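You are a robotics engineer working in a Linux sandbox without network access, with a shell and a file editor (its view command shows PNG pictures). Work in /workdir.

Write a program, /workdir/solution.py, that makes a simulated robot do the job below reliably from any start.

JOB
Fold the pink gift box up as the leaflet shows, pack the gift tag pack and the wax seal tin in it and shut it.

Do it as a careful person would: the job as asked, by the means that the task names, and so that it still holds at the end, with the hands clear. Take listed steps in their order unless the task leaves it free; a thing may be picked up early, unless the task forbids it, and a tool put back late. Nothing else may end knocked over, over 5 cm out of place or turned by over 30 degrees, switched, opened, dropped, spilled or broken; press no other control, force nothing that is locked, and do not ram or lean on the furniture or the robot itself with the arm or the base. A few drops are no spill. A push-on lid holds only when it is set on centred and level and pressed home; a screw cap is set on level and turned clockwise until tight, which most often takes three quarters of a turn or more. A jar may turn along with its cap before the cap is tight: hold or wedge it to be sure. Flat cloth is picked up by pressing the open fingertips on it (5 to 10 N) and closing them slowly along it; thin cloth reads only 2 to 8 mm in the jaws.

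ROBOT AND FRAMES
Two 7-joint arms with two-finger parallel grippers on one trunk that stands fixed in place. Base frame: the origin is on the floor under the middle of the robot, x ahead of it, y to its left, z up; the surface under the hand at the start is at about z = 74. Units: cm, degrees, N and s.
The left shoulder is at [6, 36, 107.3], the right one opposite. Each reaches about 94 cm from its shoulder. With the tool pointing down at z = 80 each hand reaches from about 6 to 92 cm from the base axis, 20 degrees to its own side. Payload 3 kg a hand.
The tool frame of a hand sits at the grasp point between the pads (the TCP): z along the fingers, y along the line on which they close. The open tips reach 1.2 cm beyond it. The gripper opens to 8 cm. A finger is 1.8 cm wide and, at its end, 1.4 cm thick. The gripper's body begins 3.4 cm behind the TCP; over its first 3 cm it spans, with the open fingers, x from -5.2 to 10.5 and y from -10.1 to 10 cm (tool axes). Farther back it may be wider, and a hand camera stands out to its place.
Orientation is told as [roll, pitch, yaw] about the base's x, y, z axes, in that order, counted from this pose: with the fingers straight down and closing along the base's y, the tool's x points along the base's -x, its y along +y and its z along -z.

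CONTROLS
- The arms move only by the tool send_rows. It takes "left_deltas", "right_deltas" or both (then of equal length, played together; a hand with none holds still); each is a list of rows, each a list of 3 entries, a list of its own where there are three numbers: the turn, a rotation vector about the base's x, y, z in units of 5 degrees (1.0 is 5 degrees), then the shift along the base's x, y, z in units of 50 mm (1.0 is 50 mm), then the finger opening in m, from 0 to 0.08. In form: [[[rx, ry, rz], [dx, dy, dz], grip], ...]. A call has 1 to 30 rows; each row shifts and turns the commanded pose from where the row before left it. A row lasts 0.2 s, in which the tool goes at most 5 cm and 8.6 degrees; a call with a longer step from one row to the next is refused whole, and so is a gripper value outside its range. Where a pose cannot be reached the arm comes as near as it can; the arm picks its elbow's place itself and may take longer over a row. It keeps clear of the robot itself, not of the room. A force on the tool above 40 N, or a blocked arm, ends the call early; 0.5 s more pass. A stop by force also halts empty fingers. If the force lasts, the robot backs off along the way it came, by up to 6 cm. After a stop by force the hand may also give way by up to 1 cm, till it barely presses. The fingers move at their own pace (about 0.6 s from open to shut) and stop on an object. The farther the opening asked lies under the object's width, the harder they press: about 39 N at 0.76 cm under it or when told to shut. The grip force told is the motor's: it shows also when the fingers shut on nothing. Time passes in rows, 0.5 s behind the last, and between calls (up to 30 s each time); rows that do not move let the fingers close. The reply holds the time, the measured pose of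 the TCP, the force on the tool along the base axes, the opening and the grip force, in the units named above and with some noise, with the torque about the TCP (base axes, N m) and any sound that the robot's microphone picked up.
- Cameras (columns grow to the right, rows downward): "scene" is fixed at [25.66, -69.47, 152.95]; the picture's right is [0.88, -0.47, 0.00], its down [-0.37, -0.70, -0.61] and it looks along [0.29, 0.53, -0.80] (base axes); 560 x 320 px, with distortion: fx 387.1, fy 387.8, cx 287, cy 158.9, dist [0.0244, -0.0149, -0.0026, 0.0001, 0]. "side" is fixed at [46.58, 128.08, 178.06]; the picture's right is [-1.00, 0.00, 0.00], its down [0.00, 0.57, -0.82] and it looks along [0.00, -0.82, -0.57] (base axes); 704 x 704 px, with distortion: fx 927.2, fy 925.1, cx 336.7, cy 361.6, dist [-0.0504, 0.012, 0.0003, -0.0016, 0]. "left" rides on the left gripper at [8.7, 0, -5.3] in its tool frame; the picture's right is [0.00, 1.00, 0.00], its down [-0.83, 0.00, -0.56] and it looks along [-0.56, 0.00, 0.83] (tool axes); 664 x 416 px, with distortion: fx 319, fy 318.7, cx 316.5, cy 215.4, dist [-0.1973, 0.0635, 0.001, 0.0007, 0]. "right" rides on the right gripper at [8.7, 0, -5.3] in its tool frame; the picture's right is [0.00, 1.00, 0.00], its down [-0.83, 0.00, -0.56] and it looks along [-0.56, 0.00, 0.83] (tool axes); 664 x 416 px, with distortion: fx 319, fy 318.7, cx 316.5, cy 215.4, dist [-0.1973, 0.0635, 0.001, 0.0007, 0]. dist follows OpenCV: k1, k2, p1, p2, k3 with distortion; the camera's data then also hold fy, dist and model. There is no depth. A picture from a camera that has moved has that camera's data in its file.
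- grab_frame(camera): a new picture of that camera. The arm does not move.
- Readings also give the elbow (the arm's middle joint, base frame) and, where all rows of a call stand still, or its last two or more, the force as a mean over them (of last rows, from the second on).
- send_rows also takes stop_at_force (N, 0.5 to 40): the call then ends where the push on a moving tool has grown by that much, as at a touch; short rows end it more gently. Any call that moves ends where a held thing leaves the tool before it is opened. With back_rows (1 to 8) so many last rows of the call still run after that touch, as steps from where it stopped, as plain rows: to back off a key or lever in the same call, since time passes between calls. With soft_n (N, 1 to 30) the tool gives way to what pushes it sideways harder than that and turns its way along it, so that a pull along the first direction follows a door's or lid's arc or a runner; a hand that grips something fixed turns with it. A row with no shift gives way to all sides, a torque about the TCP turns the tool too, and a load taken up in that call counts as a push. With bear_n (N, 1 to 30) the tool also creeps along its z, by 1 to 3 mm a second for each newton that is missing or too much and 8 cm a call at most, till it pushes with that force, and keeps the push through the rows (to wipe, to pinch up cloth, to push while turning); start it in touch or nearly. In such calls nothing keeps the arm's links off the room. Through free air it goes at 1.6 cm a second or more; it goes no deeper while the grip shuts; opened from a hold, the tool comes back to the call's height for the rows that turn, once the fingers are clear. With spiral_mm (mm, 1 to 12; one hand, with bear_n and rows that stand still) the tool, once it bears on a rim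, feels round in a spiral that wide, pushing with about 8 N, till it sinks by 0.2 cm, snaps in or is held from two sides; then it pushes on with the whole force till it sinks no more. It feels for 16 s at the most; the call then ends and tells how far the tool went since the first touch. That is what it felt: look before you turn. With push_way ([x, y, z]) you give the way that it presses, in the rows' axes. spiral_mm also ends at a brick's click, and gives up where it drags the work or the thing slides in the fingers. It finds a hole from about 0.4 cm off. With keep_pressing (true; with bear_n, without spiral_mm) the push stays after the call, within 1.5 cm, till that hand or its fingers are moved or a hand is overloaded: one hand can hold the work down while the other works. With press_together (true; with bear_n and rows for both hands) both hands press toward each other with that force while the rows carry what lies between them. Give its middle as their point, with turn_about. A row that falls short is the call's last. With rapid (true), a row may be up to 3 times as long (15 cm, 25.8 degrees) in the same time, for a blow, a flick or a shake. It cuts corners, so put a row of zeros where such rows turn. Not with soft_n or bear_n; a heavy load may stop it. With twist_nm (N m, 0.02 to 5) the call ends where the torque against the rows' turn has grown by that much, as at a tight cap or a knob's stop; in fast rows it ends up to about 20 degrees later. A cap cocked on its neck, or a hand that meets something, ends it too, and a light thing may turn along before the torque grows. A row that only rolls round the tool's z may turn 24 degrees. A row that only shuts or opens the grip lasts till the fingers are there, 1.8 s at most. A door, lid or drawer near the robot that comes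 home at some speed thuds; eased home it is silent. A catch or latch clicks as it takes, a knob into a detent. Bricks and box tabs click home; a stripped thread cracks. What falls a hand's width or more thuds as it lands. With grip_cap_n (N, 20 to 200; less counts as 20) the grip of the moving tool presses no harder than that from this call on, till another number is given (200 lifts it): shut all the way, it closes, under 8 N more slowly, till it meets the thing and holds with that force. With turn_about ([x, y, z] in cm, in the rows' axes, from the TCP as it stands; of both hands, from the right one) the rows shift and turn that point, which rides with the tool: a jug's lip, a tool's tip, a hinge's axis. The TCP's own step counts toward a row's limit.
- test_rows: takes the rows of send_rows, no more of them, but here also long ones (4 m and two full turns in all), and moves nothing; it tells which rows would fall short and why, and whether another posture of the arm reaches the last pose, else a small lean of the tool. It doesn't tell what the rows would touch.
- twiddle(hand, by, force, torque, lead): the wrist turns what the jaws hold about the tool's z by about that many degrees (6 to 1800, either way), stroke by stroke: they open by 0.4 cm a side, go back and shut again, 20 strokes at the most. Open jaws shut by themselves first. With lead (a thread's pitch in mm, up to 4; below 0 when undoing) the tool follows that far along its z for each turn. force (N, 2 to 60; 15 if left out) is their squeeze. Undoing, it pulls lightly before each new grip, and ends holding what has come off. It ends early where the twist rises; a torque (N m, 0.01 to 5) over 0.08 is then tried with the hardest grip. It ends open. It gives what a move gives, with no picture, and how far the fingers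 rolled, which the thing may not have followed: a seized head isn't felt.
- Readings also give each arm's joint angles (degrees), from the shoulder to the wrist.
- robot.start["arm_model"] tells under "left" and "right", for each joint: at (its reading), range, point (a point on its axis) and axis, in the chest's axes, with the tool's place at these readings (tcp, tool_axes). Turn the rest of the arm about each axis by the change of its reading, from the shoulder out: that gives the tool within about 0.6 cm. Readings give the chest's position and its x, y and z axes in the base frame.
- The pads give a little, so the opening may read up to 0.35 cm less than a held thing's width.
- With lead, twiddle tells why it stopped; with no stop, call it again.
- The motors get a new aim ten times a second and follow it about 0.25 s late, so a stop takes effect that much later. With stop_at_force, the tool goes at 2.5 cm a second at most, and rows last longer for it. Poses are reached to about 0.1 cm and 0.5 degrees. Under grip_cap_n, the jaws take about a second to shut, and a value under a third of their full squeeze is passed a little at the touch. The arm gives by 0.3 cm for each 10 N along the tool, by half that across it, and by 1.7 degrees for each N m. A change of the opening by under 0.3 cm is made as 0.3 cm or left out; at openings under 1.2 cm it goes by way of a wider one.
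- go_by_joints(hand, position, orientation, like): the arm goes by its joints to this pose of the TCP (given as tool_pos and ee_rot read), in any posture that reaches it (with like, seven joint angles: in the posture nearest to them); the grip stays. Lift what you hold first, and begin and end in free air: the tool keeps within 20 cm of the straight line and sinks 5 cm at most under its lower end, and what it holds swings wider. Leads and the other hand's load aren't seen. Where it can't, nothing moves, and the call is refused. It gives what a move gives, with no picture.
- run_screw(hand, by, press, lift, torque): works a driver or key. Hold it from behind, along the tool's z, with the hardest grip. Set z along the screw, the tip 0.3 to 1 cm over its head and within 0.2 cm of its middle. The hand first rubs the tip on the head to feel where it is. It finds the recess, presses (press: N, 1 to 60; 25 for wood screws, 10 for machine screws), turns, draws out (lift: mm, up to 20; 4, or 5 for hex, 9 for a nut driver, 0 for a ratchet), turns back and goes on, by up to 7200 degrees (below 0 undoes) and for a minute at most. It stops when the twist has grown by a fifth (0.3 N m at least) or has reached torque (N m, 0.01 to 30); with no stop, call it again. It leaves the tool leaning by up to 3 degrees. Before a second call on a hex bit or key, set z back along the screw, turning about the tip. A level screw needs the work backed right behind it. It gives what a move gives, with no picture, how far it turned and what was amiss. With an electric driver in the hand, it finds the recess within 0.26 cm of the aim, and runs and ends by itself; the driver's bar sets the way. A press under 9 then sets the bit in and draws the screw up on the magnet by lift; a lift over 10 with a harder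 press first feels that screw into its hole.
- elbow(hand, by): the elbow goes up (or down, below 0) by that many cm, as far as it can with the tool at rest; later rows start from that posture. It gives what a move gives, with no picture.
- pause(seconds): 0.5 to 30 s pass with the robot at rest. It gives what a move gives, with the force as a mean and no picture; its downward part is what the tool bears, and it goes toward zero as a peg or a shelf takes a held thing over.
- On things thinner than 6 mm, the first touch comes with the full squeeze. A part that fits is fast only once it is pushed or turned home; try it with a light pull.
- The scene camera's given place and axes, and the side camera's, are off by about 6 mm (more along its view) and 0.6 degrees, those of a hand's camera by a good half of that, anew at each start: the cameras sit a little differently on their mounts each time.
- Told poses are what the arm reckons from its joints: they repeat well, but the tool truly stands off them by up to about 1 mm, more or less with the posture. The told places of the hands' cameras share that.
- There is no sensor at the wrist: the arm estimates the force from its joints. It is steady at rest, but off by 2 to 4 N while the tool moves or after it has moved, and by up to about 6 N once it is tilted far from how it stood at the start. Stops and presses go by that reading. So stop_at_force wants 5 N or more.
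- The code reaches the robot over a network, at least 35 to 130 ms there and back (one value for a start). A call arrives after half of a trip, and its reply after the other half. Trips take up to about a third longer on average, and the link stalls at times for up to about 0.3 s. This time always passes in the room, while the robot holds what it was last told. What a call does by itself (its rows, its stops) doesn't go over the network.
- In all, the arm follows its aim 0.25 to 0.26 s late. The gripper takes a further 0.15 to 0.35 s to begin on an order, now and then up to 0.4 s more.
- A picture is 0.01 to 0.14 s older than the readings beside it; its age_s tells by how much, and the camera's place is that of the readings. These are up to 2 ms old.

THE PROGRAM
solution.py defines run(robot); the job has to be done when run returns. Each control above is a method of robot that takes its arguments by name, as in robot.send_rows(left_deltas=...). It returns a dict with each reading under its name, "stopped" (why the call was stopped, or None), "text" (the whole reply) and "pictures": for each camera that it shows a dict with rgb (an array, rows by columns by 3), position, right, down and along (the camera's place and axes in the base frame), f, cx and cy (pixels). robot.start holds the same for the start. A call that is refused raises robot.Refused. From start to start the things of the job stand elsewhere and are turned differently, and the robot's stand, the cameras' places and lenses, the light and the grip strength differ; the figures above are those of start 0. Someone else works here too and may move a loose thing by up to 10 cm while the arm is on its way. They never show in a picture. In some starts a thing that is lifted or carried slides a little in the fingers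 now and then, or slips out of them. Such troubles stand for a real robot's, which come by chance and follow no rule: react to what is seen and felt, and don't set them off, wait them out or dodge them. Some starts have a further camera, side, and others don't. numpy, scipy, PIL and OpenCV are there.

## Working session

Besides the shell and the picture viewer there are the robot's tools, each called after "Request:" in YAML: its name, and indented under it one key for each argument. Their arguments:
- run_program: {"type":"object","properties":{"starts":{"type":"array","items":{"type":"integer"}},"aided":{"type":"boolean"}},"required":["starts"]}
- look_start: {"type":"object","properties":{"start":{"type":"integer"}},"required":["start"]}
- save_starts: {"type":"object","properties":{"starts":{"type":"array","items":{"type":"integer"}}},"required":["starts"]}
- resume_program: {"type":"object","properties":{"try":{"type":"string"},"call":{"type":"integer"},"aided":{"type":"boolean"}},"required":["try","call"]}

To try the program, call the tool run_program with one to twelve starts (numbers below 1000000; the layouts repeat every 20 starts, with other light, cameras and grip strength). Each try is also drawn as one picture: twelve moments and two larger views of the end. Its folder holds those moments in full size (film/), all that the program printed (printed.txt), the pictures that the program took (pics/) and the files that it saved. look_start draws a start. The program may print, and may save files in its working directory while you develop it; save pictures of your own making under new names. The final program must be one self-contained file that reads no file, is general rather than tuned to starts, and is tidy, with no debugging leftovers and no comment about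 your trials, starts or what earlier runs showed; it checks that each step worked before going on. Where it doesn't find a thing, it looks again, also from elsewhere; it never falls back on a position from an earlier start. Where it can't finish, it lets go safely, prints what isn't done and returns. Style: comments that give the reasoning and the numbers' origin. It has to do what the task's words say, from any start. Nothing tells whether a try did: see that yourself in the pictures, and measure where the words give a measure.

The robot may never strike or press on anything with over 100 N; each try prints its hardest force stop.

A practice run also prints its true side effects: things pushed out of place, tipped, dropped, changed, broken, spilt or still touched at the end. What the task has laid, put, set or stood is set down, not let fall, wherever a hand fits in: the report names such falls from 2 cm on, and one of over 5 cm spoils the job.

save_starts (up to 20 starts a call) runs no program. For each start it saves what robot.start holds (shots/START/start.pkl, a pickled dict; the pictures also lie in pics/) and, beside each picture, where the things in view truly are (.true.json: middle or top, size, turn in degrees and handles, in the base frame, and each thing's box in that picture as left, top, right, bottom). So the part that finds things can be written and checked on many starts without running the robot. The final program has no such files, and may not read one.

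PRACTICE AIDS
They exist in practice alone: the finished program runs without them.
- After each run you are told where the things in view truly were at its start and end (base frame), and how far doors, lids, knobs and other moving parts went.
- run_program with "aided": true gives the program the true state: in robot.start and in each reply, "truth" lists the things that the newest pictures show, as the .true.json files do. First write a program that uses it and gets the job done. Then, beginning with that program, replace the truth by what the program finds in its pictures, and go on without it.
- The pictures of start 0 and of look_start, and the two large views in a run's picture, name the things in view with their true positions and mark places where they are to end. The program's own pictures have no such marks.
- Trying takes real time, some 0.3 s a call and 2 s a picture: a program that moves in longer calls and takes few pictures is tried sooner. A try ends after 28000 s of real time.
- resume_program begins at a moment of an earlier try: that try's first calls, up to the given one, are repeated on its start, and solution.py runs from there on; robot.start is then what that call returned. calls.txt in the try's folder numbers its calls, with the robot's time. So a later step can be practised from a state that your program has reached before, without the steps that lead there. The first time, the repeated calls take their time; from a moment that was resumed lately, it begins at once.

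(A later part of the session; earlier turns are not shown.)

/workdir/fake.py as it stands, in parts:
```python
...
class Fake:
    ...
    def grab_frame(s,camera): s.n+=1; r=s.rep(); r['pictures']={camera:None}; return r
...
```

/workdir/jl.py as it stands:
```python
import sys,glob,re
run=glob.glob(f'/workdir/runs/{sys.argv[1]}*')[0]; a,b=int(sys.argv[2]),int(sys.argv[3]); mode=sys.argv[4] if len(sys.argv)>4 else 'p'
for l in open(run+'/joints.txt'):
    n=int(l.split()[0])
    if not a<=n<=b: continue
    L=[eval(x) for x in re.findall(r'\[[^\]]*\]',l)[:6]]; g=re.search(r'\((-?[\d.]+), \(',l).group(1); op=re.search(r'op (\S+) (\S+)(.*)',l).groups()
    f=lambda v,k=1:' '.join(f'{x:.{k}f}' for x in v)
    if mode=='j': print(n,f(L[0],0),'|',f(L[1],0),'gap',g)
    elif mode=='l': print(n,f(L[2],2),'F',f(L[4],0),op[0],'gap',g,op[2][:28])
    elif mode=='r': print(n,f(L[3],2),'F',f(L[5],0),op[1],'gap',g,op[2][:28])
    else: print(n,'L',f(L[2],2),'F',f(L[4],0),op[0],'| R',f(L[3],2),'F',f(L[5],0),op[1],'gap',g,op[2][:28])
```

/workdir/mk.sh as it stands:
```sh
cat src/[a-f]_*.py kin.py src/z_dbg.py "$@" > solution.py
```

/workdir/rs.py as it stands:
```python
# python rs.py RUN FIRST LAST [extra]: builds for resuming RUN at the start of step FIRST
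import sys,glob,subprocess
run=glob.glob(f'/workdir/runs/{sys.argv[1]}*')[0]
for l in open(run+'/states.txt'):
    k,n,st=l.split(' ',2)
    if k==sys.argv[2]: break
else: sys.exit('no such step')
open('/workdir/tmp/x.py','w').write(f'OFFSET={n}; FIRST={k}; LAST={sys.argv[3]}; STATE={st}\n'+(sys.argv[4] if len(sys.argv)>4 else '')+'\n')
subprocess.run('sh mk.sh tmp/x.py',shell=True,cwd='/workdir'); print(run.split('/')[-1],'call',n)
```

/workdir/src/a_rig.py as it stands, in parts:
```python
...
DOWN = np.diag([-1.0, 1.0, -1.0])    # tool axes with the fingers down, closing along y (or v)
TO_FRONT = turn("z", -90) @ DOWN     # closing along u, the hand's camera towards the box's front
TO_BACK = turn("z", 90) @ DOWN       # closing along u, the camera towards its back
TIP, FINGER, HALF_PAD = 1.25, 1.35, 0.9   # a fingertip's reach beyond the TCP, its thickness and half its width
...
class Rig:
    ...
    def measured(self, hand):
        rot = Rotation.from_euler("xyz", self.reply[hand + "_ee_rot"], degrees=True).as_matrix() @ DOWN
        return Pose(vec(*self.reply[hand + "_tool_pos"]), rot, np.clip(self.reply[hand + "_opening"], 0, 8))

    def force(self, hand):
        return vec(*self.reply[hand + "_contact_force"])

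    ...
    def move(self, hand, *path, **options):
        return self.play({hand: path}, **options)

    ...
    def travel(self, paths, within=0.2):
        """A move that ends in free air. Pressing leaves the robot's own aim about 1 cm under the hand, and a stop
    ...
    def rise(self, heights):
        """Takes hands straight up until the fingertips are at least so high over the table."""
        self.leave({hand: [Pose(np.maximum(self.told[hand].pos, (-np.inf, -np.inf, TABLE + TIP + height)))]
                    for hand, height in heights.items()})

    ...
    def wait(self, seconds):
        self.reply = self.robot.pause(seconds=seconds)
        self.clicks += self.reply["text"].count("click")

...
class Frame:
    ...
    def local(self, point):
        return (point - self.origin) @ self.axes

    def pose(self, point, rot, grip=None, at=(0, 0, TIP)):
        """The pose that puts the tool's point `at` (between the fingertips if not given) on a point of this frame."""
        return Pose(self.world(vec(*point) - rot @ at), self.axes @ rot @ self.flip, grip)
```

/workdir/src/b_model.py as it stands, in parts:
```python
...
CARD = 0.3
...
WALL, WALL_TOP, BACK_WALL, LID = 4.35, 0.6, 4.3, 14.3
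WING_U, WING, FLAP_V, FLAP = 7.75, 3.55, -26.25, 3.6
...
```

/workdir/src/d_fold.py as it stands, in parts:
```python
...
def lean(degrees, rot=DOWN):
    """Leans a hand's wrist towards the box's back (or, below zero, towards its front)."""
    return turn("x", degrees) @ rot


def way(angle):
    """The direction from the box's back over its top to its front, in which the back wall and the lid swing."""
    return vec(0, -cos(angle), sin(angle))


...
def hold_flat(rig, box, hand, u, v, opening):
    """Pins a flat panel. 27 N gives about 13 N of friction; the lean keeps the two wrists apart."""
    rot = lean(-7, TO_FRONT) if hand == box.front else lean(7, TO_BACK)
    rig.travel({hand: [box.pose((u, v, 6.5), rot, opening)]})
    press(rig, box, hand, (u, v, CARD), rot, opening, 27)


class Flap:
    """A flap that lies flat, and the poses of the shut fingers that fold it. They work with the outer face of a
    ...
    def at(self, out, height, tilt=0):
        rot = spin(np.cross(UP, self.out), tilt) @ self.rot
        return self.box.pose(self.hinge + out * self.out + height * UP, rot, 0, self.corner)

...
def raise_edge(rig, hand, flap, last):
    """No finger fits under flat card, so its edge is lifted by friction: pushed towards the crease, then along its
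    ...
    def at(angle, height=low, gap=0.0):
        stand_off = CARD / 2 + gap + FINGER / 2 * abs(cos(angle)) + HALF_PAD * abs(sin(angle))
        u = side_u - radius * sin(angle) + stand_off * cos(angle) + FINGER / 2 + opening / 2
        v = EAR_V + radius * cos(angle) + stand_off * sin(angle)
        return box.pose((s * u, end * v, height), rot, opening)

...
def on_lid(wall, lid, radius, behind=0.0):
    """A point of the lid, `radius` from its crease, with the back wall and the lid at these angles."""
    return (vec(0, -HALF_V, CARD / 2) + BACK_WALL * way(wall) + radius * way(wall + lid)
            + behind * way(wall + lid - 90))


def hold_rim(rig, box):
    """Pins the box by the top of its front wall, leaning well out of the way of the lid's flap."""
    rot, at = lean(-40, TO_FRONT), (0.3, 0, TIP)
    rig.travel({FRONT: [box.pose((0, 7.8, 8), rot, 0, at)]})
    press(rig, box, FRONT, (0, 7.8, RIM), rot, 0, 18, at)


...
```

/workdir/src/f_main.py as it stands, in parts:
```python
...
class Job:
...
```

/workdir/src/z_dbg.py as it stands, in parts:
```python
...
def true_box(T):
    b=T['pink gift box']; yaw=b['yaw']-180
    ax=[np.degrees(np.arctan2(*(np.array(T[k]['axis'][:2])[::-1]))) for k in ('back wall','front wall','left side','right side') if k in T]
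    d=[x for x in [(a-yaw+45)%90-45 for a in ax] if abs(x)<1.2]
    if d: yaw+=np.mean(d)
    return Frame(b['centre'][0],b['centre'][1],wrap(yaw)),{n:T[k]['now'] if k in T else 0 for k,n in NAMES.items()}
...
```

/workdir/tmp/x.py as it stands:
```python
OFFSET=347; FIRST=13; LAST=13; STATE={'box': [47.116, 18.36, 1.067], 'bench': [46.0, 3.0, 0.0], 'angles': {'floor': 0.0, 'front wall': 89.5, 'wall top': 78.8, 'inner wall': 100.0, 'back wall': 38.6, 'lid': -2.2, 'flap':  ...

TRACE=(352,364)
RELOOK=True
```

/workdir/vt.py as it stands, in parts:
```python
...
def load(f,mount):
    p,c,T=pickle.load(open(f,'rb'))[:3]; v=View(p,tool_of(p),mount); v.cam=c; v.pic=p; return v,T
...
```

```bash
cd /workdir && cat > tmp/e1.py <<'E'
def pr(rig,tag=''):
    R=rig.robot; R.grab_frame(camera='side'); b,a=true_box(R.T); p=b.local(rig.measured(BACK).pos); f=rig.force(BACK)@b.axes
    print(f"{R.n} {tag:14s} box {b.x:.2f} {b.y:.2f} {b.yaw:.1f} BW{a['back wall']:.0f} L{a['lid']:.0f} FL{a['flap']:.0f} | v{p[1]:.1f} h{p[2]:.1f} F {f[1]:.0f} {f[2]:.0f} fz{rig.force(FRONT)[2]:.0f}")
def exp(job):
    rig,box=job.rig,job.box
    flap=Flap(box,(4.7,FLAP_V),(0,-1),FLAP,DOWN)
    rig.travel({FRONT: [box.pose((0, -16, 9), lean(-7, TO_FRONT), 3)], BACK: [box.pose((4.7,-33,6.5),TO_BACK,0), box.pose((4.7, -33, 6.5), DOWN, 0)]})
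    hold_flat(rig, box, FRONT, 0, -16, 3)
    rig.travel({BACK:[flap.at(FLAP-1.8,6.5)]})
    raise_edge(rig,BACK,flap,35); pr(rig,'edge')
    rig.move(BACK,*[flap.at(FLAP + 0.85, h) for h in (2.5,1,0.4)]); pr(rig,'beyond')
    rig.rise({FRONT:8}); hold_rim(rig,box); pr(rig,'rim')
    def under(wall,lid,bend,tilt,reach):
        end=on_lid(wall,lid,LID)+FLAP*way(wall+lid+bend)+CARD/2*way(wall+lid+bend-90)+(4.7,0,0)
        return box.pose(end-reach*way(90-tilt),lean(tilt),0,(0,FINGER,TIP))
    for p in (0,0,14,0,0.6),(0,0,24,10,1.0),(2,1,30,20,1.3),(8,4,30,30,1.5),(15,8,30,35,1.5),(30,14,30,40,1.5),(45,18,28,40,1.5),(60,22,24,35,1.5),(75,26,20,30,1.5),(88,28,18,30,1.5):
        rig.move(BACK,under(*p),step=2); pr(rig,str(p))
    rig.wait(2.5); pr(rig,'set')
    rig.move(BACK,under(60,15,15,35,1.5),under(40,8,15,40,1.5),box.pose((4.7,-34,14),lean(30)))
    rig.wait(2); pr(rig,'rest')
Job.STEPS=Job.STEPS[:10]+(exp,)
E
python rs.py 071_start3 10 10 "$(cat tmp/e1.py)"
```

```text
071_start3 call 205
```

Request:
resume_program:
  try: "071_start3"
  call: 205
  aided: true

```text
start 3: the program ran to its end; ended at 408 s after 44 calls; force stops 0; side effects: gift box front is still touched; gift box roll is still touched; picture: runs/072_start3/film.png
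truly, at the start (base frame, cm): pink gift box middle [45.1, -11.9, 74.1], turned 178.0 degrees; gift tag pack middle [39.4, 16.8, 74.8], turned 87.0 degrees; pink gift box inside top [45.1, -12.0, 74.3], turned 178.0 degrees; wax seal tin middle [49.1, 17.7, 74.8], turned -77.0 degrees; pink gift box left back ear middle [55.1, -21.9, 74.1], turned to 0.0 degrees (shut 90.0, open 0.0); pink gift box left side middle [55.4, -12.2, 74.1], turned to 0.0 degrees (shut 90.0, open 0.0); pink gift box left lid wing middle [53.8, -31.5, 74.1], turned to 0.0 degrees (shut 90.0, open 0.0); pink gift box back wall middle [44.8, -21.7, 74.1], turned to -0.0 degrees (shut 90.0, open 0.0); pink gift box left front ear middle [55.7, -2.2, 74.1], turned to -0.0 degrees (shut 90.0, open 0.0); pink gift box lid middle [44.5, -31.0, 74.1], turned to 0.0 degrees (shut 90.0, open 0.0); gift box leaflet middle [88.3, -13.3, 87.3], turned -92.0 degrees; roller handle middle [64.0, -41.1, 76.5], turned -90.0 degrees; pink gift box front wall middle [45.4, -2.0, 74.1], turned to -0.0 degrees (shut 90.0, open 0.0); pink gift box wall top middle [45.5, 0.5, 74.1], turned to -0.0 degrees (shut 90.0, open 0.0); pink gift box lid flap middle [44.2, -39.8, 74.1], turned to 0.0 degrees (shut 90.0, open 0.0); pink gift box right back ear middle [34.5, -21.3, 74.1], turned to 0.0 degrees (shut 90.0, open 0.0)
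truly, at the end (base frame, cm): pink gift box middle [43.1, 18.9, 74.1], turned -180.0 degrees; gift tag pack middle [41.9, 41.0, 74.8], turned 90.0 degrees; pink gift box inside top [43.1, 18.8, 74.3], turned -180.0 degrees; wax seal tin middle [53.8, 38.9, 74.8], turned -77.0 degrees; pink gift box wall top middle [43.1, 26.3, 78.5], turned to 79.2 degrees (shut 90.0, open 0.0); pink gift box front wall middle [43.1, 26.6, 76.3], turned to 89.8 degrees (shut 90.0, open 0.0); pink gift box inner wall middle [43.1, 25.9, 76.5], turned to 99.7 degrees (shut 90.0, open 0.0); pink gift box left side middle [51.3, 19.0, 76.3], turned to 89.5 degrees (shut 90.0, open 0.0); pink gift box right side middle [34.9, 18.9, 76.3], turned to 88.6 degrees (shut 90.0, open 0.0); pink gift box lid flap middle [43.3, -3.9, 86.5], turned to 16.6 degrees (shut 90.0, open 0.0); pink gift box left back ear middle [48.9, 11.6, 76.3], turned to 89.0 degrees (shut 90.0, open 0.0); pink gift box right back ear middle [37.4, 11.5, 76.3], turned to 87.6 degrees (shut 90.0, open 0.0); pink gift box back wall middle [43.2, 9.1, 74.5], turned to 10.4 degrees (shut 90.0, open 0.0); pink gift box left lid wing middle [52.6, 1.8, 80.2], turned to 0.2 degrees (shut 90.0, open 0.0); pink gift box lid middle [43.3, 1.9, 80.0], turned to 34.3 degrees (shut 90.0, open 0.0); pink gift box right lid wing middle [33.9, 1.7, 80.2], turned to 0.3 degrees (shut 90.0, open 0.0)
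truly, parts that move: pink gift box left back ear turns from 90 (shut) to 0 (open) degrees: 0 at the start, -32.9 to 157.9 on the way, 89 at the end; pink gift box left side turns from 90 (shut) to 0 (open) degrees: 0 at the start, -0.1 to 147.9 on the way, 89.5 at the end; pink gift box left lid wing turns from 90 (shut) to 0 (open) degrees: 0 at the start, 0 to 0.3 on the way, 0.2 at the end; pink gift box back wall turns from 90 (shut) to 0 (open) degrees: -0 at the start, -0.7 to 10.4 on the way, 10.4 at the end; pink gift box left front ear turns from 90 (shut) to 0 (open) degrees: -0 at the start, -32.9 to 159.1 on the way, 89.6 at the end; pink gift box lid turns from 90 (shut) to 0 (open) degrees: 0 at the start, -0.3 to 69.8 on the way, 34.3 at the end; pink gift box front wall turns from 90 (shut) to 0 (open) degrees: -0 at the start, -0 to 91.5 on the way, 89.8 at the end; pink gift box wall top turns from 90 (shut) to 0 (open) degrees: -0 at the start, -0 to 80.9 on the way, 79.2 at the end
== 10 exp
216 edge           box 43.10 19.00 0.0 BW-0 L0 FL37 | v-30.2 h3.6 F -10 2 fz28
218 beyond         box 43.10 19.00 0.0 BW-0 L0 FL13 | v-31.9 h1.8 F 0 1 fz27
224 rim            box 43.10 19.00 0.0 BW-0 L0 FL13 | v-31.9 h1.8 F -0 0 fz16
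226 (0, 0, 14, 0, 0.6) box 43.10 19.00 0.0 BW-0 L0 FL13 | v-31.2 h1.5 F -1 1 fz18
228 (0, 0, 24, 10, 1.0) box 43.10 19.00 0.0 BW-0 L0 FL14 | v-31.0 h1.6 F -2 4 fz16
230 (2, 1, 30, 20, 1.3) box 43.10 19.00 0.0 BW-0 L1 FL25 | v-30.8 h2.3 F -6 -1 fz16
232 (8, 4, 30, 30, 1.5) box 43.10 19.00 0.0 BW-0 L8 FL38 | v-29.9 h5.2 F -8 -1 fz17
234 (15, 8, 30, 35, 1.5) box 43.10 19.00 0.0 BW-0 L12 FL24 | v-28.2 h8.6 F -6 0 fz19
236 (30, 14, 30, 40, 1.5) box 43.10 19.00 0.4 BW-0 L27 FL20 | v-23.6 h14.5 F -3 -1 fz17
238 (45, 18, 28, 40, 1.5) box 43.10 19.00 0.4 BW-0 L41 FL20 | v-18.1 h18.4 F -4 -2 fz19
240 (60, 22, 24, 35, 1.5) box 43.10 19.00 0.4 BW-0 L49 FL19 | v-11.8 h20.5 F -4 -2 fz17
242 (75, 26, 20, 30, 1.5) box 43.10 19.00 0.4 BW-0 L59 FL19 | v-5.3 h20.5 F -4 1 fz19
244 (88, 28, 18, 30, 1.5) box 43.10 19.00 0.4 BW-0 L70 FL19 | v-0.2 h19.0 F -3 0 fz20
246 set            box 43.10 18.90 0.4 BW-0 L70 FL19 | v-0.1 h19.0 F -3 0 fz18
249 rest           box 43.10 18.90 0.6 BW10 L70 FL17 | v-34.5 h15.0 F -1 1 fz17
DONE -0.1 -0.0
```

```bash
cd /workdir && ls runs/072_start3/ runs/072_start3/pics | head -50; python - <<'E'
import pickle,glob,numpy as np
from PIL import Image
ims=[]
for n in (232,234,236,240,244,249):
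    p=pickle.load(open(f'runs/072_start3/v{n}.pkl','rb'))[0]['rgb']; ims.append(p[230:600,170:560])
Image.fromarray(np.vstack([np.hstack(ims[:3]),np.hstack(ims[3:])])).save('tmp/m.png')
E
```

```text
runs/072_start3/:
calls.txt
film
film.png
joints.txt
pics
printed.txt
solution.py
states.txt
v216.pkl
v218.pkl
v224.pkl
v226.pkl
v228.pkl
v230.pkl
v232.pkl
v234.pkl
v236.pkl
v238.pkl
v240.pkl
v242.pkl
v244.pkl
v246.pkl
v249.pkl

runs/072_start3/pics:
243_left.json
243_left.png
255_side.json
255_side.png
257_side.json
257_side.png
264_side.json
264_side.png
266_side.json
266_side.png
268_side.json
268_side.png
270_side.json
270_side.png
272_side.json
272_side.png
274_side.json
274_side.png
276_side.json
276_side.png
278_side.json
278_side.png
280_side.json
280_side.png
```

View /workdir/tmp/m.png

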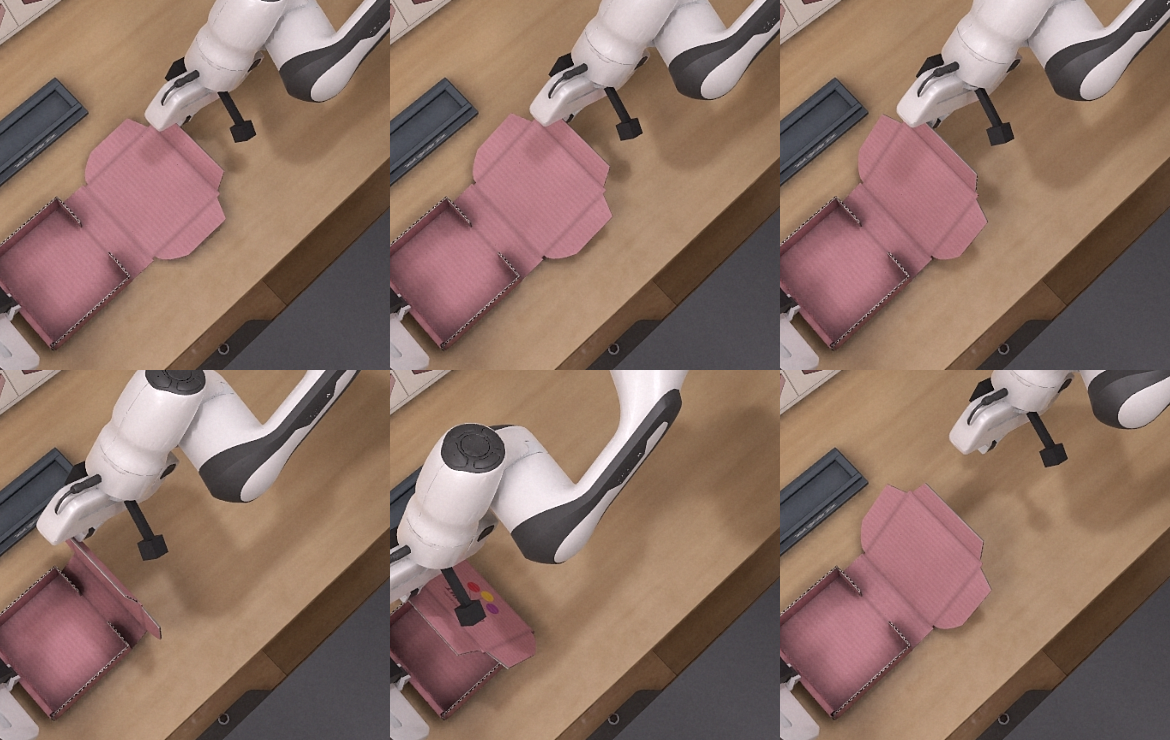

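```bash
cd /workdir && cat > tmp/pr.py <<'E'
def pr(rig,tag=''):
    R=rig.robot; R.grab_frame(camera='side'); b,a=true_box(R.T); p=b.local(rig.measured(BACK).pos); f=rig.force(BACK)@b.axes
    print(f"{R.n} {tag:14s} box {b.x:.2f} {b.y:.2f} {b.yaw:.1f} z{R.T['pink gift box']['centre'][2]} BW{a['back wall']:.0f} L{a['lid']:.0f} FL{a['flap']:.0f} | v{p[1]:.1f} h{p[2]:.1f} F {f[1]:.0f} {f[2]:.0f} fz{rig.force(FRONT)[2]:.0f}")
E
cat > tmp/e1.py <<'E'
def exp(job):
    rig,box=job.rig,job.box
    flap=Flap(box,(0,FLAP_V),(0,-1),FLAP,DOWN)
    rig.travel({FRONT: [box.pose((0, -5.5, 9), lean(-7, TO_FRONT), 3)], BACK: [box.pose((0,-33,6.5),TO_BACK,0), box.pose((0, -33, 6.5), DOWN, 0)]})
    hold_flat(rig, box, FRONT, 0, -5.5, 3)
    rig.travel({BACK:[flap.at(FLAP-1.8,6.5)]})
    raise_edge(rig,BACK,flap,35); pr(rig,'edge')
    rig.move(BACK,*[flap.at(FLAP + 0.85, h) for h in (2.5,1,0.4)]); pr(rig,'beyond')
    def under(wall,lid,bend,tilt,reach):
        end=on_lid(wall,lid,LID)+FLAP*way(wall+lid+bend)+CARD/2*way(wall+lid+bend-90)
        return box.pose(end-reach*way(90-tilt),lean(tilt),0,(0,FINGER,TIP))
    for p in (0,0,14,0,0.6),(0,0,24,10,1.0),(2,1,30,20,1.3),(8,4,30,30,1.5),(15,8,30,35,1.5),(30,14,28,40,1.5),(45,18,24,40,1.5),(60,22,22,40,1.5):
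        rig.move(BACK,under(*p),step=2)
        if p[0]>5: pr(rig,str(p))
    rig.wait(2.5); pr(rig,'set')
    rig.move(BACK,under(40,12,15,40,1.5),under(20,6,15,40,1.5),box.pose((0,-36,10),lean(30)))
    rig.wait(2); pr(rig,'rest')
Job.STEPS=Job.STEPS[:10]+(exp,)
E
python rs.py 071_start3 10 10 "$(cat tmp/pr.py tmp/e1.py)"
```

```text
071_start3 call 205
```

Request:
resume_program:
  try: "071_start3"
  call: 205
  aided: true

```text
start 3: the program ran to its end; ended at 396 s after 31 calls; force stops 0; side effects: gift box is still touched; picture: runs/073_start3/film.png
truly, at the start (base frame, cm): pink gift box middle [45.1, -11.9, 74.1], turned 178.0 degrees; gift tag pack middle [39.4, 16.8, 74.8], turned 87.0 degrees; pink gift box inside top [45.1, -12.0, 74.3], turned 178.0 degrees; wax seal tin middle [49.1, 17.7, 74.8], turned -77.0 degrees; pink gift box left back ear middle [55.1, -21.9, 74.1], turned to 0.0 degrees (shut 90.0, open 0.0); pink gift box left side middle [55.4, -12.2, 74.1], turned to 0.0 degrees (shut 90.0, open 0.0); pink gift box left lid wing middle [53.8, -31.5, 74.1], turned to 0.0 degrees (shut 90.0, open 0.0); pink gift box back wall middle [44.8, -21.7, 74.1], turned to -0.0 degrees (shut 90.0, open 0.0); pink gift box left front ear middle [55.7, -2.2, 74.1], turned to -0.0 degrees (shut 90.0, open 0.0); pink gift box lid middle [44.5, -31.0, 74.1], turned to 0.0 degrees (shut 90.0, open 0.0); gift box leaflet middle [88.3, -13.3, 87.3], turned -92.0 degrees; roller handle middle [64.0, -41.1, 76.5], turned -90.0 degrees; pink gift box front wall middle [45.4, -2.0, 74.1], turned to -0.0 degrees (shut 90.0, open 0.0); pink gift box wall top middle [45.5, 0.5, 74.1], turned to -0.0 degrees (shut 90.0, open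 0.0); pink gift box lid flap middle [44.2, -39.8, 74.1], turned to 0.0 degrees (shut 90.0, open 0.0); pink gift box right back ear middle [34.5, -21.3, 74.1], turned to 0.0 degrees (shut 90.0, open 0.0)
truly, at the end (base frame, cm): pink gift box middle [43.2, 19.0, 74.1], turned -180.0 degrees; gift tag pack middle [41.9, 41.0, 74.8], turned 90.0 degrees; pink gift box inside top [43.2, 18.8, 74.3], turned -180.0 degrees; wax seal tin middle [53.8, 38.9, 74.8], turned -77.0 degrees; pink gift box back wall middle [43.2, 9.2, 74.2], turned to 0.3 degrees (shut 90.0, open 0.0); pink gift box left back ear middle [48.9, 11.7, 76.3], turned to 89.1 degrees (shut 90.0, open 0.0); pink gift box right back ear middle [37.5, 11.6, 76.3], turned to 87.7 degrees (shut 90.0, open 0.0); pink gift box left side middle [51.4, 19.0, 76.3], turned to 89.5 degrees (shut 90.0, open 0.0); pink gift box right side middle [35.0, 19.0, 76.3], turned to 88.6 degrees (shut 90.0, open 0.0); pink gift box inner wall middle [43.2, 26.0, 76.5], turned to 99.4 degrees (shut 90.0, open 0.0); pink gift box wall top middle [43.2, 26.4, 78.5], turned to 79.5 degrees (shut 90.0, open 0.0); pink gift box front wall middle [43.2, 26.7, 76.3], turned to 89.4 degrees (shut 90.0, open 0.0); pink gift box lid flap middle [43.3, -9.0, 74.2], turned to 1.1 degrees (shut 90.0, open 0.0); pink gift box lid middle [43.2, -0.1, 74.2], turned to -0.3 degrees (shut 90.0, open 0.0); pink gift box left lid wing middle [52.6, -0.4, 74.2], turned to 0.0 degrees (shut 90.0, open 0.0); pink gift box right lid wing middle [33.9, -0.4, 74.2], turned to 0.0 degrees (shut 90.0, open 0.0)
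truly, parts that move: pink gift box left back ear turns from 90 (shut) to 0 (open) degrees: 0 at the start, 0 to 89.1 on the way, 89.1 at the end; pink gift box left side turns from 90 (shut) to 0 (open) degrees: 0 at the start, 0 to 89.5 on the way, 89.5 at the end; pink gift box left lid wing turns from 90 (shut) to 0 (open) degrees: 0 at the start, 0 to 0 on the way, 0 at the end; pink gift box back wall turns from 90 (shut) to 0 (open) degrees: -0 at the start, -0 to 0.3 on the way, 0.3 at the end; pink gift box left front ear turns from 90 (shut) to 0 (open) degrees: -0 at the start, -0 to 89.5 on the way, 89.5 at the end; pink gift box lid turns from 90 (shut) to 0 (open) degrees: 0 at the start, -0.4 to 0 on the way, -0.3 at the end; pink gift box front wall turns from 90 (shut) to 0 (open) degrees: -0 at the start, -0 to 89.4 on the way, 89.4 at the end; pink gift box wall top turns from 90 (shut) to 0 (open) degrees: -0 at the start, -0 to 79.6 on the way, 79.5 at the end
== 10 exp
216 edge           box 43.20 19.10 0.0 z74.1 BW0 L-0 FL1 | v-30.0 h3.6 F 0 -0 fz26
218 beyond         box 43.20 19.10 0.0 z74.1 BW0 L-0 FL1 | v-32.0 h1.9 F -0 2 fz26
223 (8, 4, 30, 30, 1.5) box 43.20 19.00 0.0 z74.1 BW0 L-0 FL1 | v-29.6 h5.2 F -3 -1 fz26
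225 (15, 8, 30, 35, 1.5) box 43.20 19.00 0.0 z74.1 BW0 L-0 FL1 | v-28.1 h8.7 F -4 -2 fz25
227 (30, 14, 28, 40, 1.5) box 43.20 19.00 0.0 z74.1 BW0 L-0 FL1 | v-23.7 h14.6 F -4 -1 fz25
229 (45, 18, 24, 40, 1.5) box 43.20 19.00 0.0 z74.1 BW0 L-0 FL1 | v-18.3 h18.5 F -2 -0 fz26
231 (60, 22, 22, 40, 1.5) box 43.20 19.00 0.0 z74.1 BW0 L-0 FL1 | v-11.9 h20.6 F -3 -0 fz26
233 set            box 43.20 19.00 0.0 z74.1 BW0 L-0 FL1 | v-11.9 h20.5 F -3 0 fz26
236 rest           box 43.20 19.00 0.0 z74.1 BW0 L-0 FL1 | v-36.5 h11.1 F -0 0 fz26
DONE -0.1 -0.0
```

```bash
cd /workdir && python jl.py 073_start3 208 218 r
```

```text
208 43.12 -13.94 81.75 F 0 -1 1 0.0 gap 12.4  
209 43.10 -13.94 81.76 F 0 -1 1 0.0 gap 12.4  
210 43.06 -10.38 81.78 F 0 -2 -0 0.0 gap 9.0  
211 43.07 -10.36 75.63 F -2 -3 14 0.0 gap 8.2  
212 43.15 -12.77 75.50 F 1 -0 2 0.0 gap 10.6  
213 43.12 -12.02 75.48 F 1 -1 1 0.0 gap 9.8  stopped in row 11 (right ha
214 43.09 -12.01 75.47 F 1 -1 1 0.0 gap 9.8  stopped in row 5 (right han
215 43.16 -10.85 77.61 F -1 0 -0 0.0 gap 8.9  
217 43.12 -12.95 75.92 F 0 -0 2 0.0 gap 10.9  
```

```bash
cd /workdir && sed -i "s/R.grab_frame(camera='side'); b,a/R.grab_frame(camera='left'); R.grab_frame(camera='side'); b,a/" tmp/pr.py && cat > tmp/e1.py <<'E'
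def exp(job):
    rig,box=job.rig,job.box
    flap=Flap(box,(4.7,FLAP_V),(0,-1),FLAP,DOWN)
    rig.travel({FRONT: [box.pose((0, -16, 9), lean(-7, TO_FRONT), 3)], BACK: [box.pose((4.7,-33,6.5),TO_BACK,0), box.pose((4.7, -33, 6.5), DOWN, 0)]})
    hold_flat(rig, box, FRONT, 0, -16, 3)
    rig.travel({BACK:[flap.at(FLAP-1.8,6.5)]})
    raise_edge(rig,BACK,flap,35)
    rig.move(BACK,*[flap.at(FLAP + 0.85, h) for h in (2.5,1,0.4)])
    rig.rise({FRONT:6.5}); hold_flat(rig, box, FRONT, 0, -3, 3)
    def under(wall,lid,bend,tilt,reach):
        end=on_lid(wall,lid,LID)+FLAP*way(wall+lid+bend)+CARD/2*way(wall+lid+bend-90)+(4.7,0,0)
        return box.pose(end-reach*way(90-tilt),lean(tilt),0,(0,FINGER,TIP))
    for p in (0,0,14,0,0.6),(0,0,24,10,1.0),(2,1,30,20,1.3),(8,4,30,30,1.5),(15,8,30,35,1.5),(30,14,28,40,1.5),(45,18,24,40,1.5),(60,22,22,40,1.5),(70,24,20,40,1.5):
        rig.move(BACK,under(*p),step=2)
        if p[0]>10: pr(rig,str(p))
    rig.wait(2.5); pr(rig,'set')
    rig.move(BACK,under(50,12,15,40,1.5),under(25,6,15,40,1.5),box.pose((4.7,-36,10),lean(30)))
    rig.wait(2); pr(rig,'rest')
Job.STEPS=Job.STEPS[:10]+(exp,)
E
python rs.py 071_start3 10 10 "$(cat tmp/pr.py tmp/e1.py)"
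```

```text
071_start3 call 205
```

Request:
resume_program:
  try: "071_start3"
  call: 205
  aided: true

```text
start 3: the program ran to its end; ended at 405 s after 42 calls; force stops 0; side effects: gift box is still touched; picture: runs/074_start3/film.png
truly, at the start (base frame, cm): pink gift box middle [45.1, -11.9, 74.1], turned 178.0 degrees; gift tag pack middle [39.4, 16.8, 74.8], turned 87.0 degrees; pink gift box inside top [45.1, -12.0, 74.3], turned 178.0 degrees; wax seal tin middle [49.1, 17.7, 74.8], turned -77.0 degrees; pink gift box left back ear middle [55.1, -21.9, 74.1], turned to 0.0 degrees (shut 90.0, open 0.0); pink gift box left side middle [55.4, -12.2, 74.1], turned to 0.0 degrees (shut 90.0, open 0.0); pink gift box left lid wing middle [53.8, -31.5, 74.1], turned to 0.0 degrees (shut 90.0, open 0.0); pink gift box back wall middle [44.8, -21.7, 74.1], turned to -0.0 degrees (shut 90.0, open 0.0); pink gift box left front ear middle [55.7, -2.2, 74.1], turned to -0.0 degrees (shut 90.0, open 0.0); pink gift box lid middle [44.5, -31.0, 74.1], turned to 0.0 degrees (shut 90.0, open 0.0); gift box leaflet middle [88.3, -13.3, 87.3], turned -92.0 degrees; roller handle middle [64.0, -41.1, 76.5], turned -90.0 degrees; pink gift box front wall middle [45.4, -2.0, 74.1], turned to -0.0 degrees (shut 90.0, open 0.0); pink gift box wall top middle [45.5, 0.5, 74.1], turned to -0.0 degrees (shut 90.0, open 0.0); pink gift box lid flap middle [44.2, -39.8, 74.1], turned to 0.0 degrees (shut 90.0, open 0.0); pink gift box right back ear middle [34.5, -21.3, 74.1], turned to 0.0 degrees (shut 90.0, open 0.0)
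truly, at the end (base frame, cm): pink gift box middle [43.1, 19.0, 74.1], turned -180.0 degrees; pink gift box inside top [43.1, 18.8, 74.3], turned -180.0 degrees; wax seal tin middle [53.8, 38.9, 74.8], turned -77.0 degrees; pink gift box back wall middle [43.2, 9.4, 75.2], turned to 28.6 degrees (shut 90.0, open 0.0); pink gift box left back ear middle [48.9, 11.7, 76.3], turned to 89.1 degrees (shut 90.0, open 0.0); pink gift box right back ear middle [37.4, 11.5, 76.3], turned to 87.7 degrees (shut 90.0, open 0.0); pink gift box left side middle [51.3, 19.1, 76.3], turned to 89.5 degrees (shut 90.0, open 0.0); pink gift box right side middle [34.9, 18.9, 76.3], turned to 88.6 degrees (shut 90.0, open 0.0); pink gift box lid flap middle [43.3, -3.7, 87.5], turned to 16.3 degrees (shut 90.0, open 0.0); pink gift box lid middle [43.2, 2.3, 81.1], turned to 14.9 degrees (shut 90.0, open 0.0); pink gift box left lid wing middle [52.6, 2.2, 81.3], turned to 0.2 degrees (shut 90.0, open 0.0); pink gift box right lid wing middle [33.9, 2.1, 81.3], turned to 0.2 degrees (shut 90.0, open 0.0); iron type holder middle [64.0, 9.0, 75.0], turned -90.0 degrees; roller handle middle [64.0, -41.1, 76.5], turned -90.0 degrees; gift box leaflet middle [88.3, -13.3, 87.3], turned -92.0 degrees
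truly, parts that move: pink gift box left back ear turns from 90 (shut) to 0 (open) degrees: 0 at the start, 0 to 89.1 on the way, 89.1 at the end; pink gift box left side turns from 90 (shut) to 0 (open) degrees: 0 at the start, 0 to 89.5 on the way, 89.5 at the end; pink gift box left lid wing turns from 90 (shut) to 0 (open) degrees: 0 at the start, 0 to 0.2 on the way, 0.2 at the end; pink gift box back wall turns from 90 (shut) to 0 (open) degrees: -0 at the start, -0.1 to 65.5 on the way, 28.6 at the end; pink gift box left front ear turns from 90 (shut) to 0 (open) degrees: -0 at the start, -0 to 89.5 on the way, 89.5 at the end; pink gift box lid turns from 90 (shut) to 0 (open) degrees: 0 at the start, 0 to 34.6 on the way, 14.9 at the end; pink gift box front wall turns from 90 (shut) to 0 (open) degrees: -0 at the start, -0 to 89.4 on the way, 89.4 at the end; pink gift box wall top turns from 90 (shut) to 0 (open) degrees: -0 at the start, -0 to 79.6 on the way, 79.5 at the end
== 10 exp
228 (15, 8, 30, 35, 1.5) box 43.10 19.00 0.4 z74.1 BW12 L12 FL25 | v-28.3 h8.7 F -4 -1 fz26
231 (30, 14, 28, 40, 1.5) box 43.10 19.00 0.4 z74.1 BW26 L22 FL19 | v-23.7 h14.5 F -5 -1 fz26
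234 (45, 18, 24, 40, 1.5) box 43.10 19.00 0.4 z74.1 BW39 L29 FL19 | v-18.4 h18.4 F -3 -0 fz25
237 (60, 22, 22, 40, 1.5) box 43.10 19.00 0.4 z74.1 BW55 L33 FL19 | v-11.9 h20.5 F -4 0 fz26
240 (70, 24, 20, 40, 1.5) box 43.10 19.00 0.4 z74.1 BW65 L35 FL19 | v-7.7 h20.7 F -5 -0 fz28
243 set            box 43.10 19.00 0.4 z74.1 BW66 L34 FL19 | v-7.7 h20.7 F -4 -0 fz28
247 rest           box 43.10 19.00 0.4 z74.1 BW29 L15 FL16 | v-36.6 h11.0 F -2 -0 fz28
DONE -0.1 -0.0
```

```bash
cd /workdir && python jl.py 074_start3 224 246 r; python jl.py 074_start3 238 246 j; grep -n "def gap" -A22 kin.py | head -50
```

```text
224 47.88 -11.73 76.37 F -1 -7 -0 0.0 gap 15.3  
225 47.91 -10.90 79.14 F -2 -8 1 0.0 gap 16.5  
226 47.83 -9.24 82.65 F -3 -4 -1 0.0 gap 16.8  
229 47.85 -4.69 88.52 F -3 -6 -1 0.0 gap 14.2  
232 47.81 0.67 92.40 F -3 -3 -0 0.0 gap 9.5  
235 47.84 7.14 94.53 F -2 -4 0 0.0 gap 4.1  
238 47.81 11.35 94.67 F -2 -5 -0 0.0 gap 1.0  
241 47.80 11.34 94.67 F -2 -4 -0 0.0 gap 1.0  
244 47.69 -17.66 85.04 F -2 -1 -1 0.0 gap 24.5  
245 47.76 -17.58 85.05 F -2 -2 -0 0.0 gap 24.5  
238 -29 36 41 144 -68 17 -16 | -29 63 74 122 -65 24 79 gap 1.0
241 -29 36 41 144 -68 17 -16 | -29 63 74 122 -65 23 79 gap 1.0
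244 -29 36 41 144 -68 17 -16 | -72 63 72 145 -66 31 52 gap 24.5
245 -29 36 41 144 -68 17 -16 | -72 63 72 145 -66 31 52 gap 24.5
43:def gap(rl,rr,gl=0,gr=0):
44-    A,na=spheres('left',rl,gl); Bs,nb=spheres('right',rr,gr)
45-    D=np.linalg.norm(A[:,None,:3]-Bs[None,:,:3],axis=2)-A[:,None,3]-Bs[None,:,3]
46-    i,j=np.unravel_index(D.argmin(),D.shape); return round(float(D[i,j]),1),na[i],nb[j]
47-HOME=[10,0,5,130,0,48,12]
48-def check(pl,Rl,pr,Rr,gl=0,gr=0):
49-    rl,el=ik('left',pl,Rl,HOME,200); rr,er=ik('right',pr,Rr,HOME,200)
50-    return gap(rl,rr,gl,gr),rl.round(),rr.round(),round(el,2),round(er,2)
51-def swivel(q,F=None):
52-    F=F or frames(q); S=F[1][:3,3]; E=F[3][:3,3]; W=F[4][:3,3]; a=(W-S)/np.linalg.norm(W-S); up=np.array([0,0,1.])-a*a[2]; up/=np.linalg.norm(up)
53-    e=E-S; return np.degrees(np.arctan2(e@np.cross(a,up),e@up))
54-def iks(h,p,R,r,sw,it=40):
55-    p=np.array(p,float)
56-    if h=='left': p=MIR@p; R=MIR@R@MIR
57-    r=np.array(r,float)
58-    for _ in range(it):
59-        F=frames(r); T=F[-1]; s0=swivel(r,F)
60-        e=np.r_[p-T[:3,3],20*Rot.from_matrix(R@T[:3,:3].T).as_rotvec(),.02*(sw-s0)]
61-        if np.linalg.norm(e)<.02: break
62-        J=np.array([np.r_[np.cross(f[:3,2],T[:3,3]-f[:3,3]),20*f[:3,2]]*s for f,s in zip(F,SG)]).T
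63-        J=np.vstack([J,[.02*(swivel(r+.1*np.eye(7)[i])-s0)/np.radians(.1) if i<4 else 0 for i in range(7)]])
64-        e*=min(1,6/np.linalg.norm(e))
65-        r=np.clip(r+np.degrees(J.T@np.linalg.solve(J@J.T+.05*np.eye(7),e)),QLO,QHI)
```

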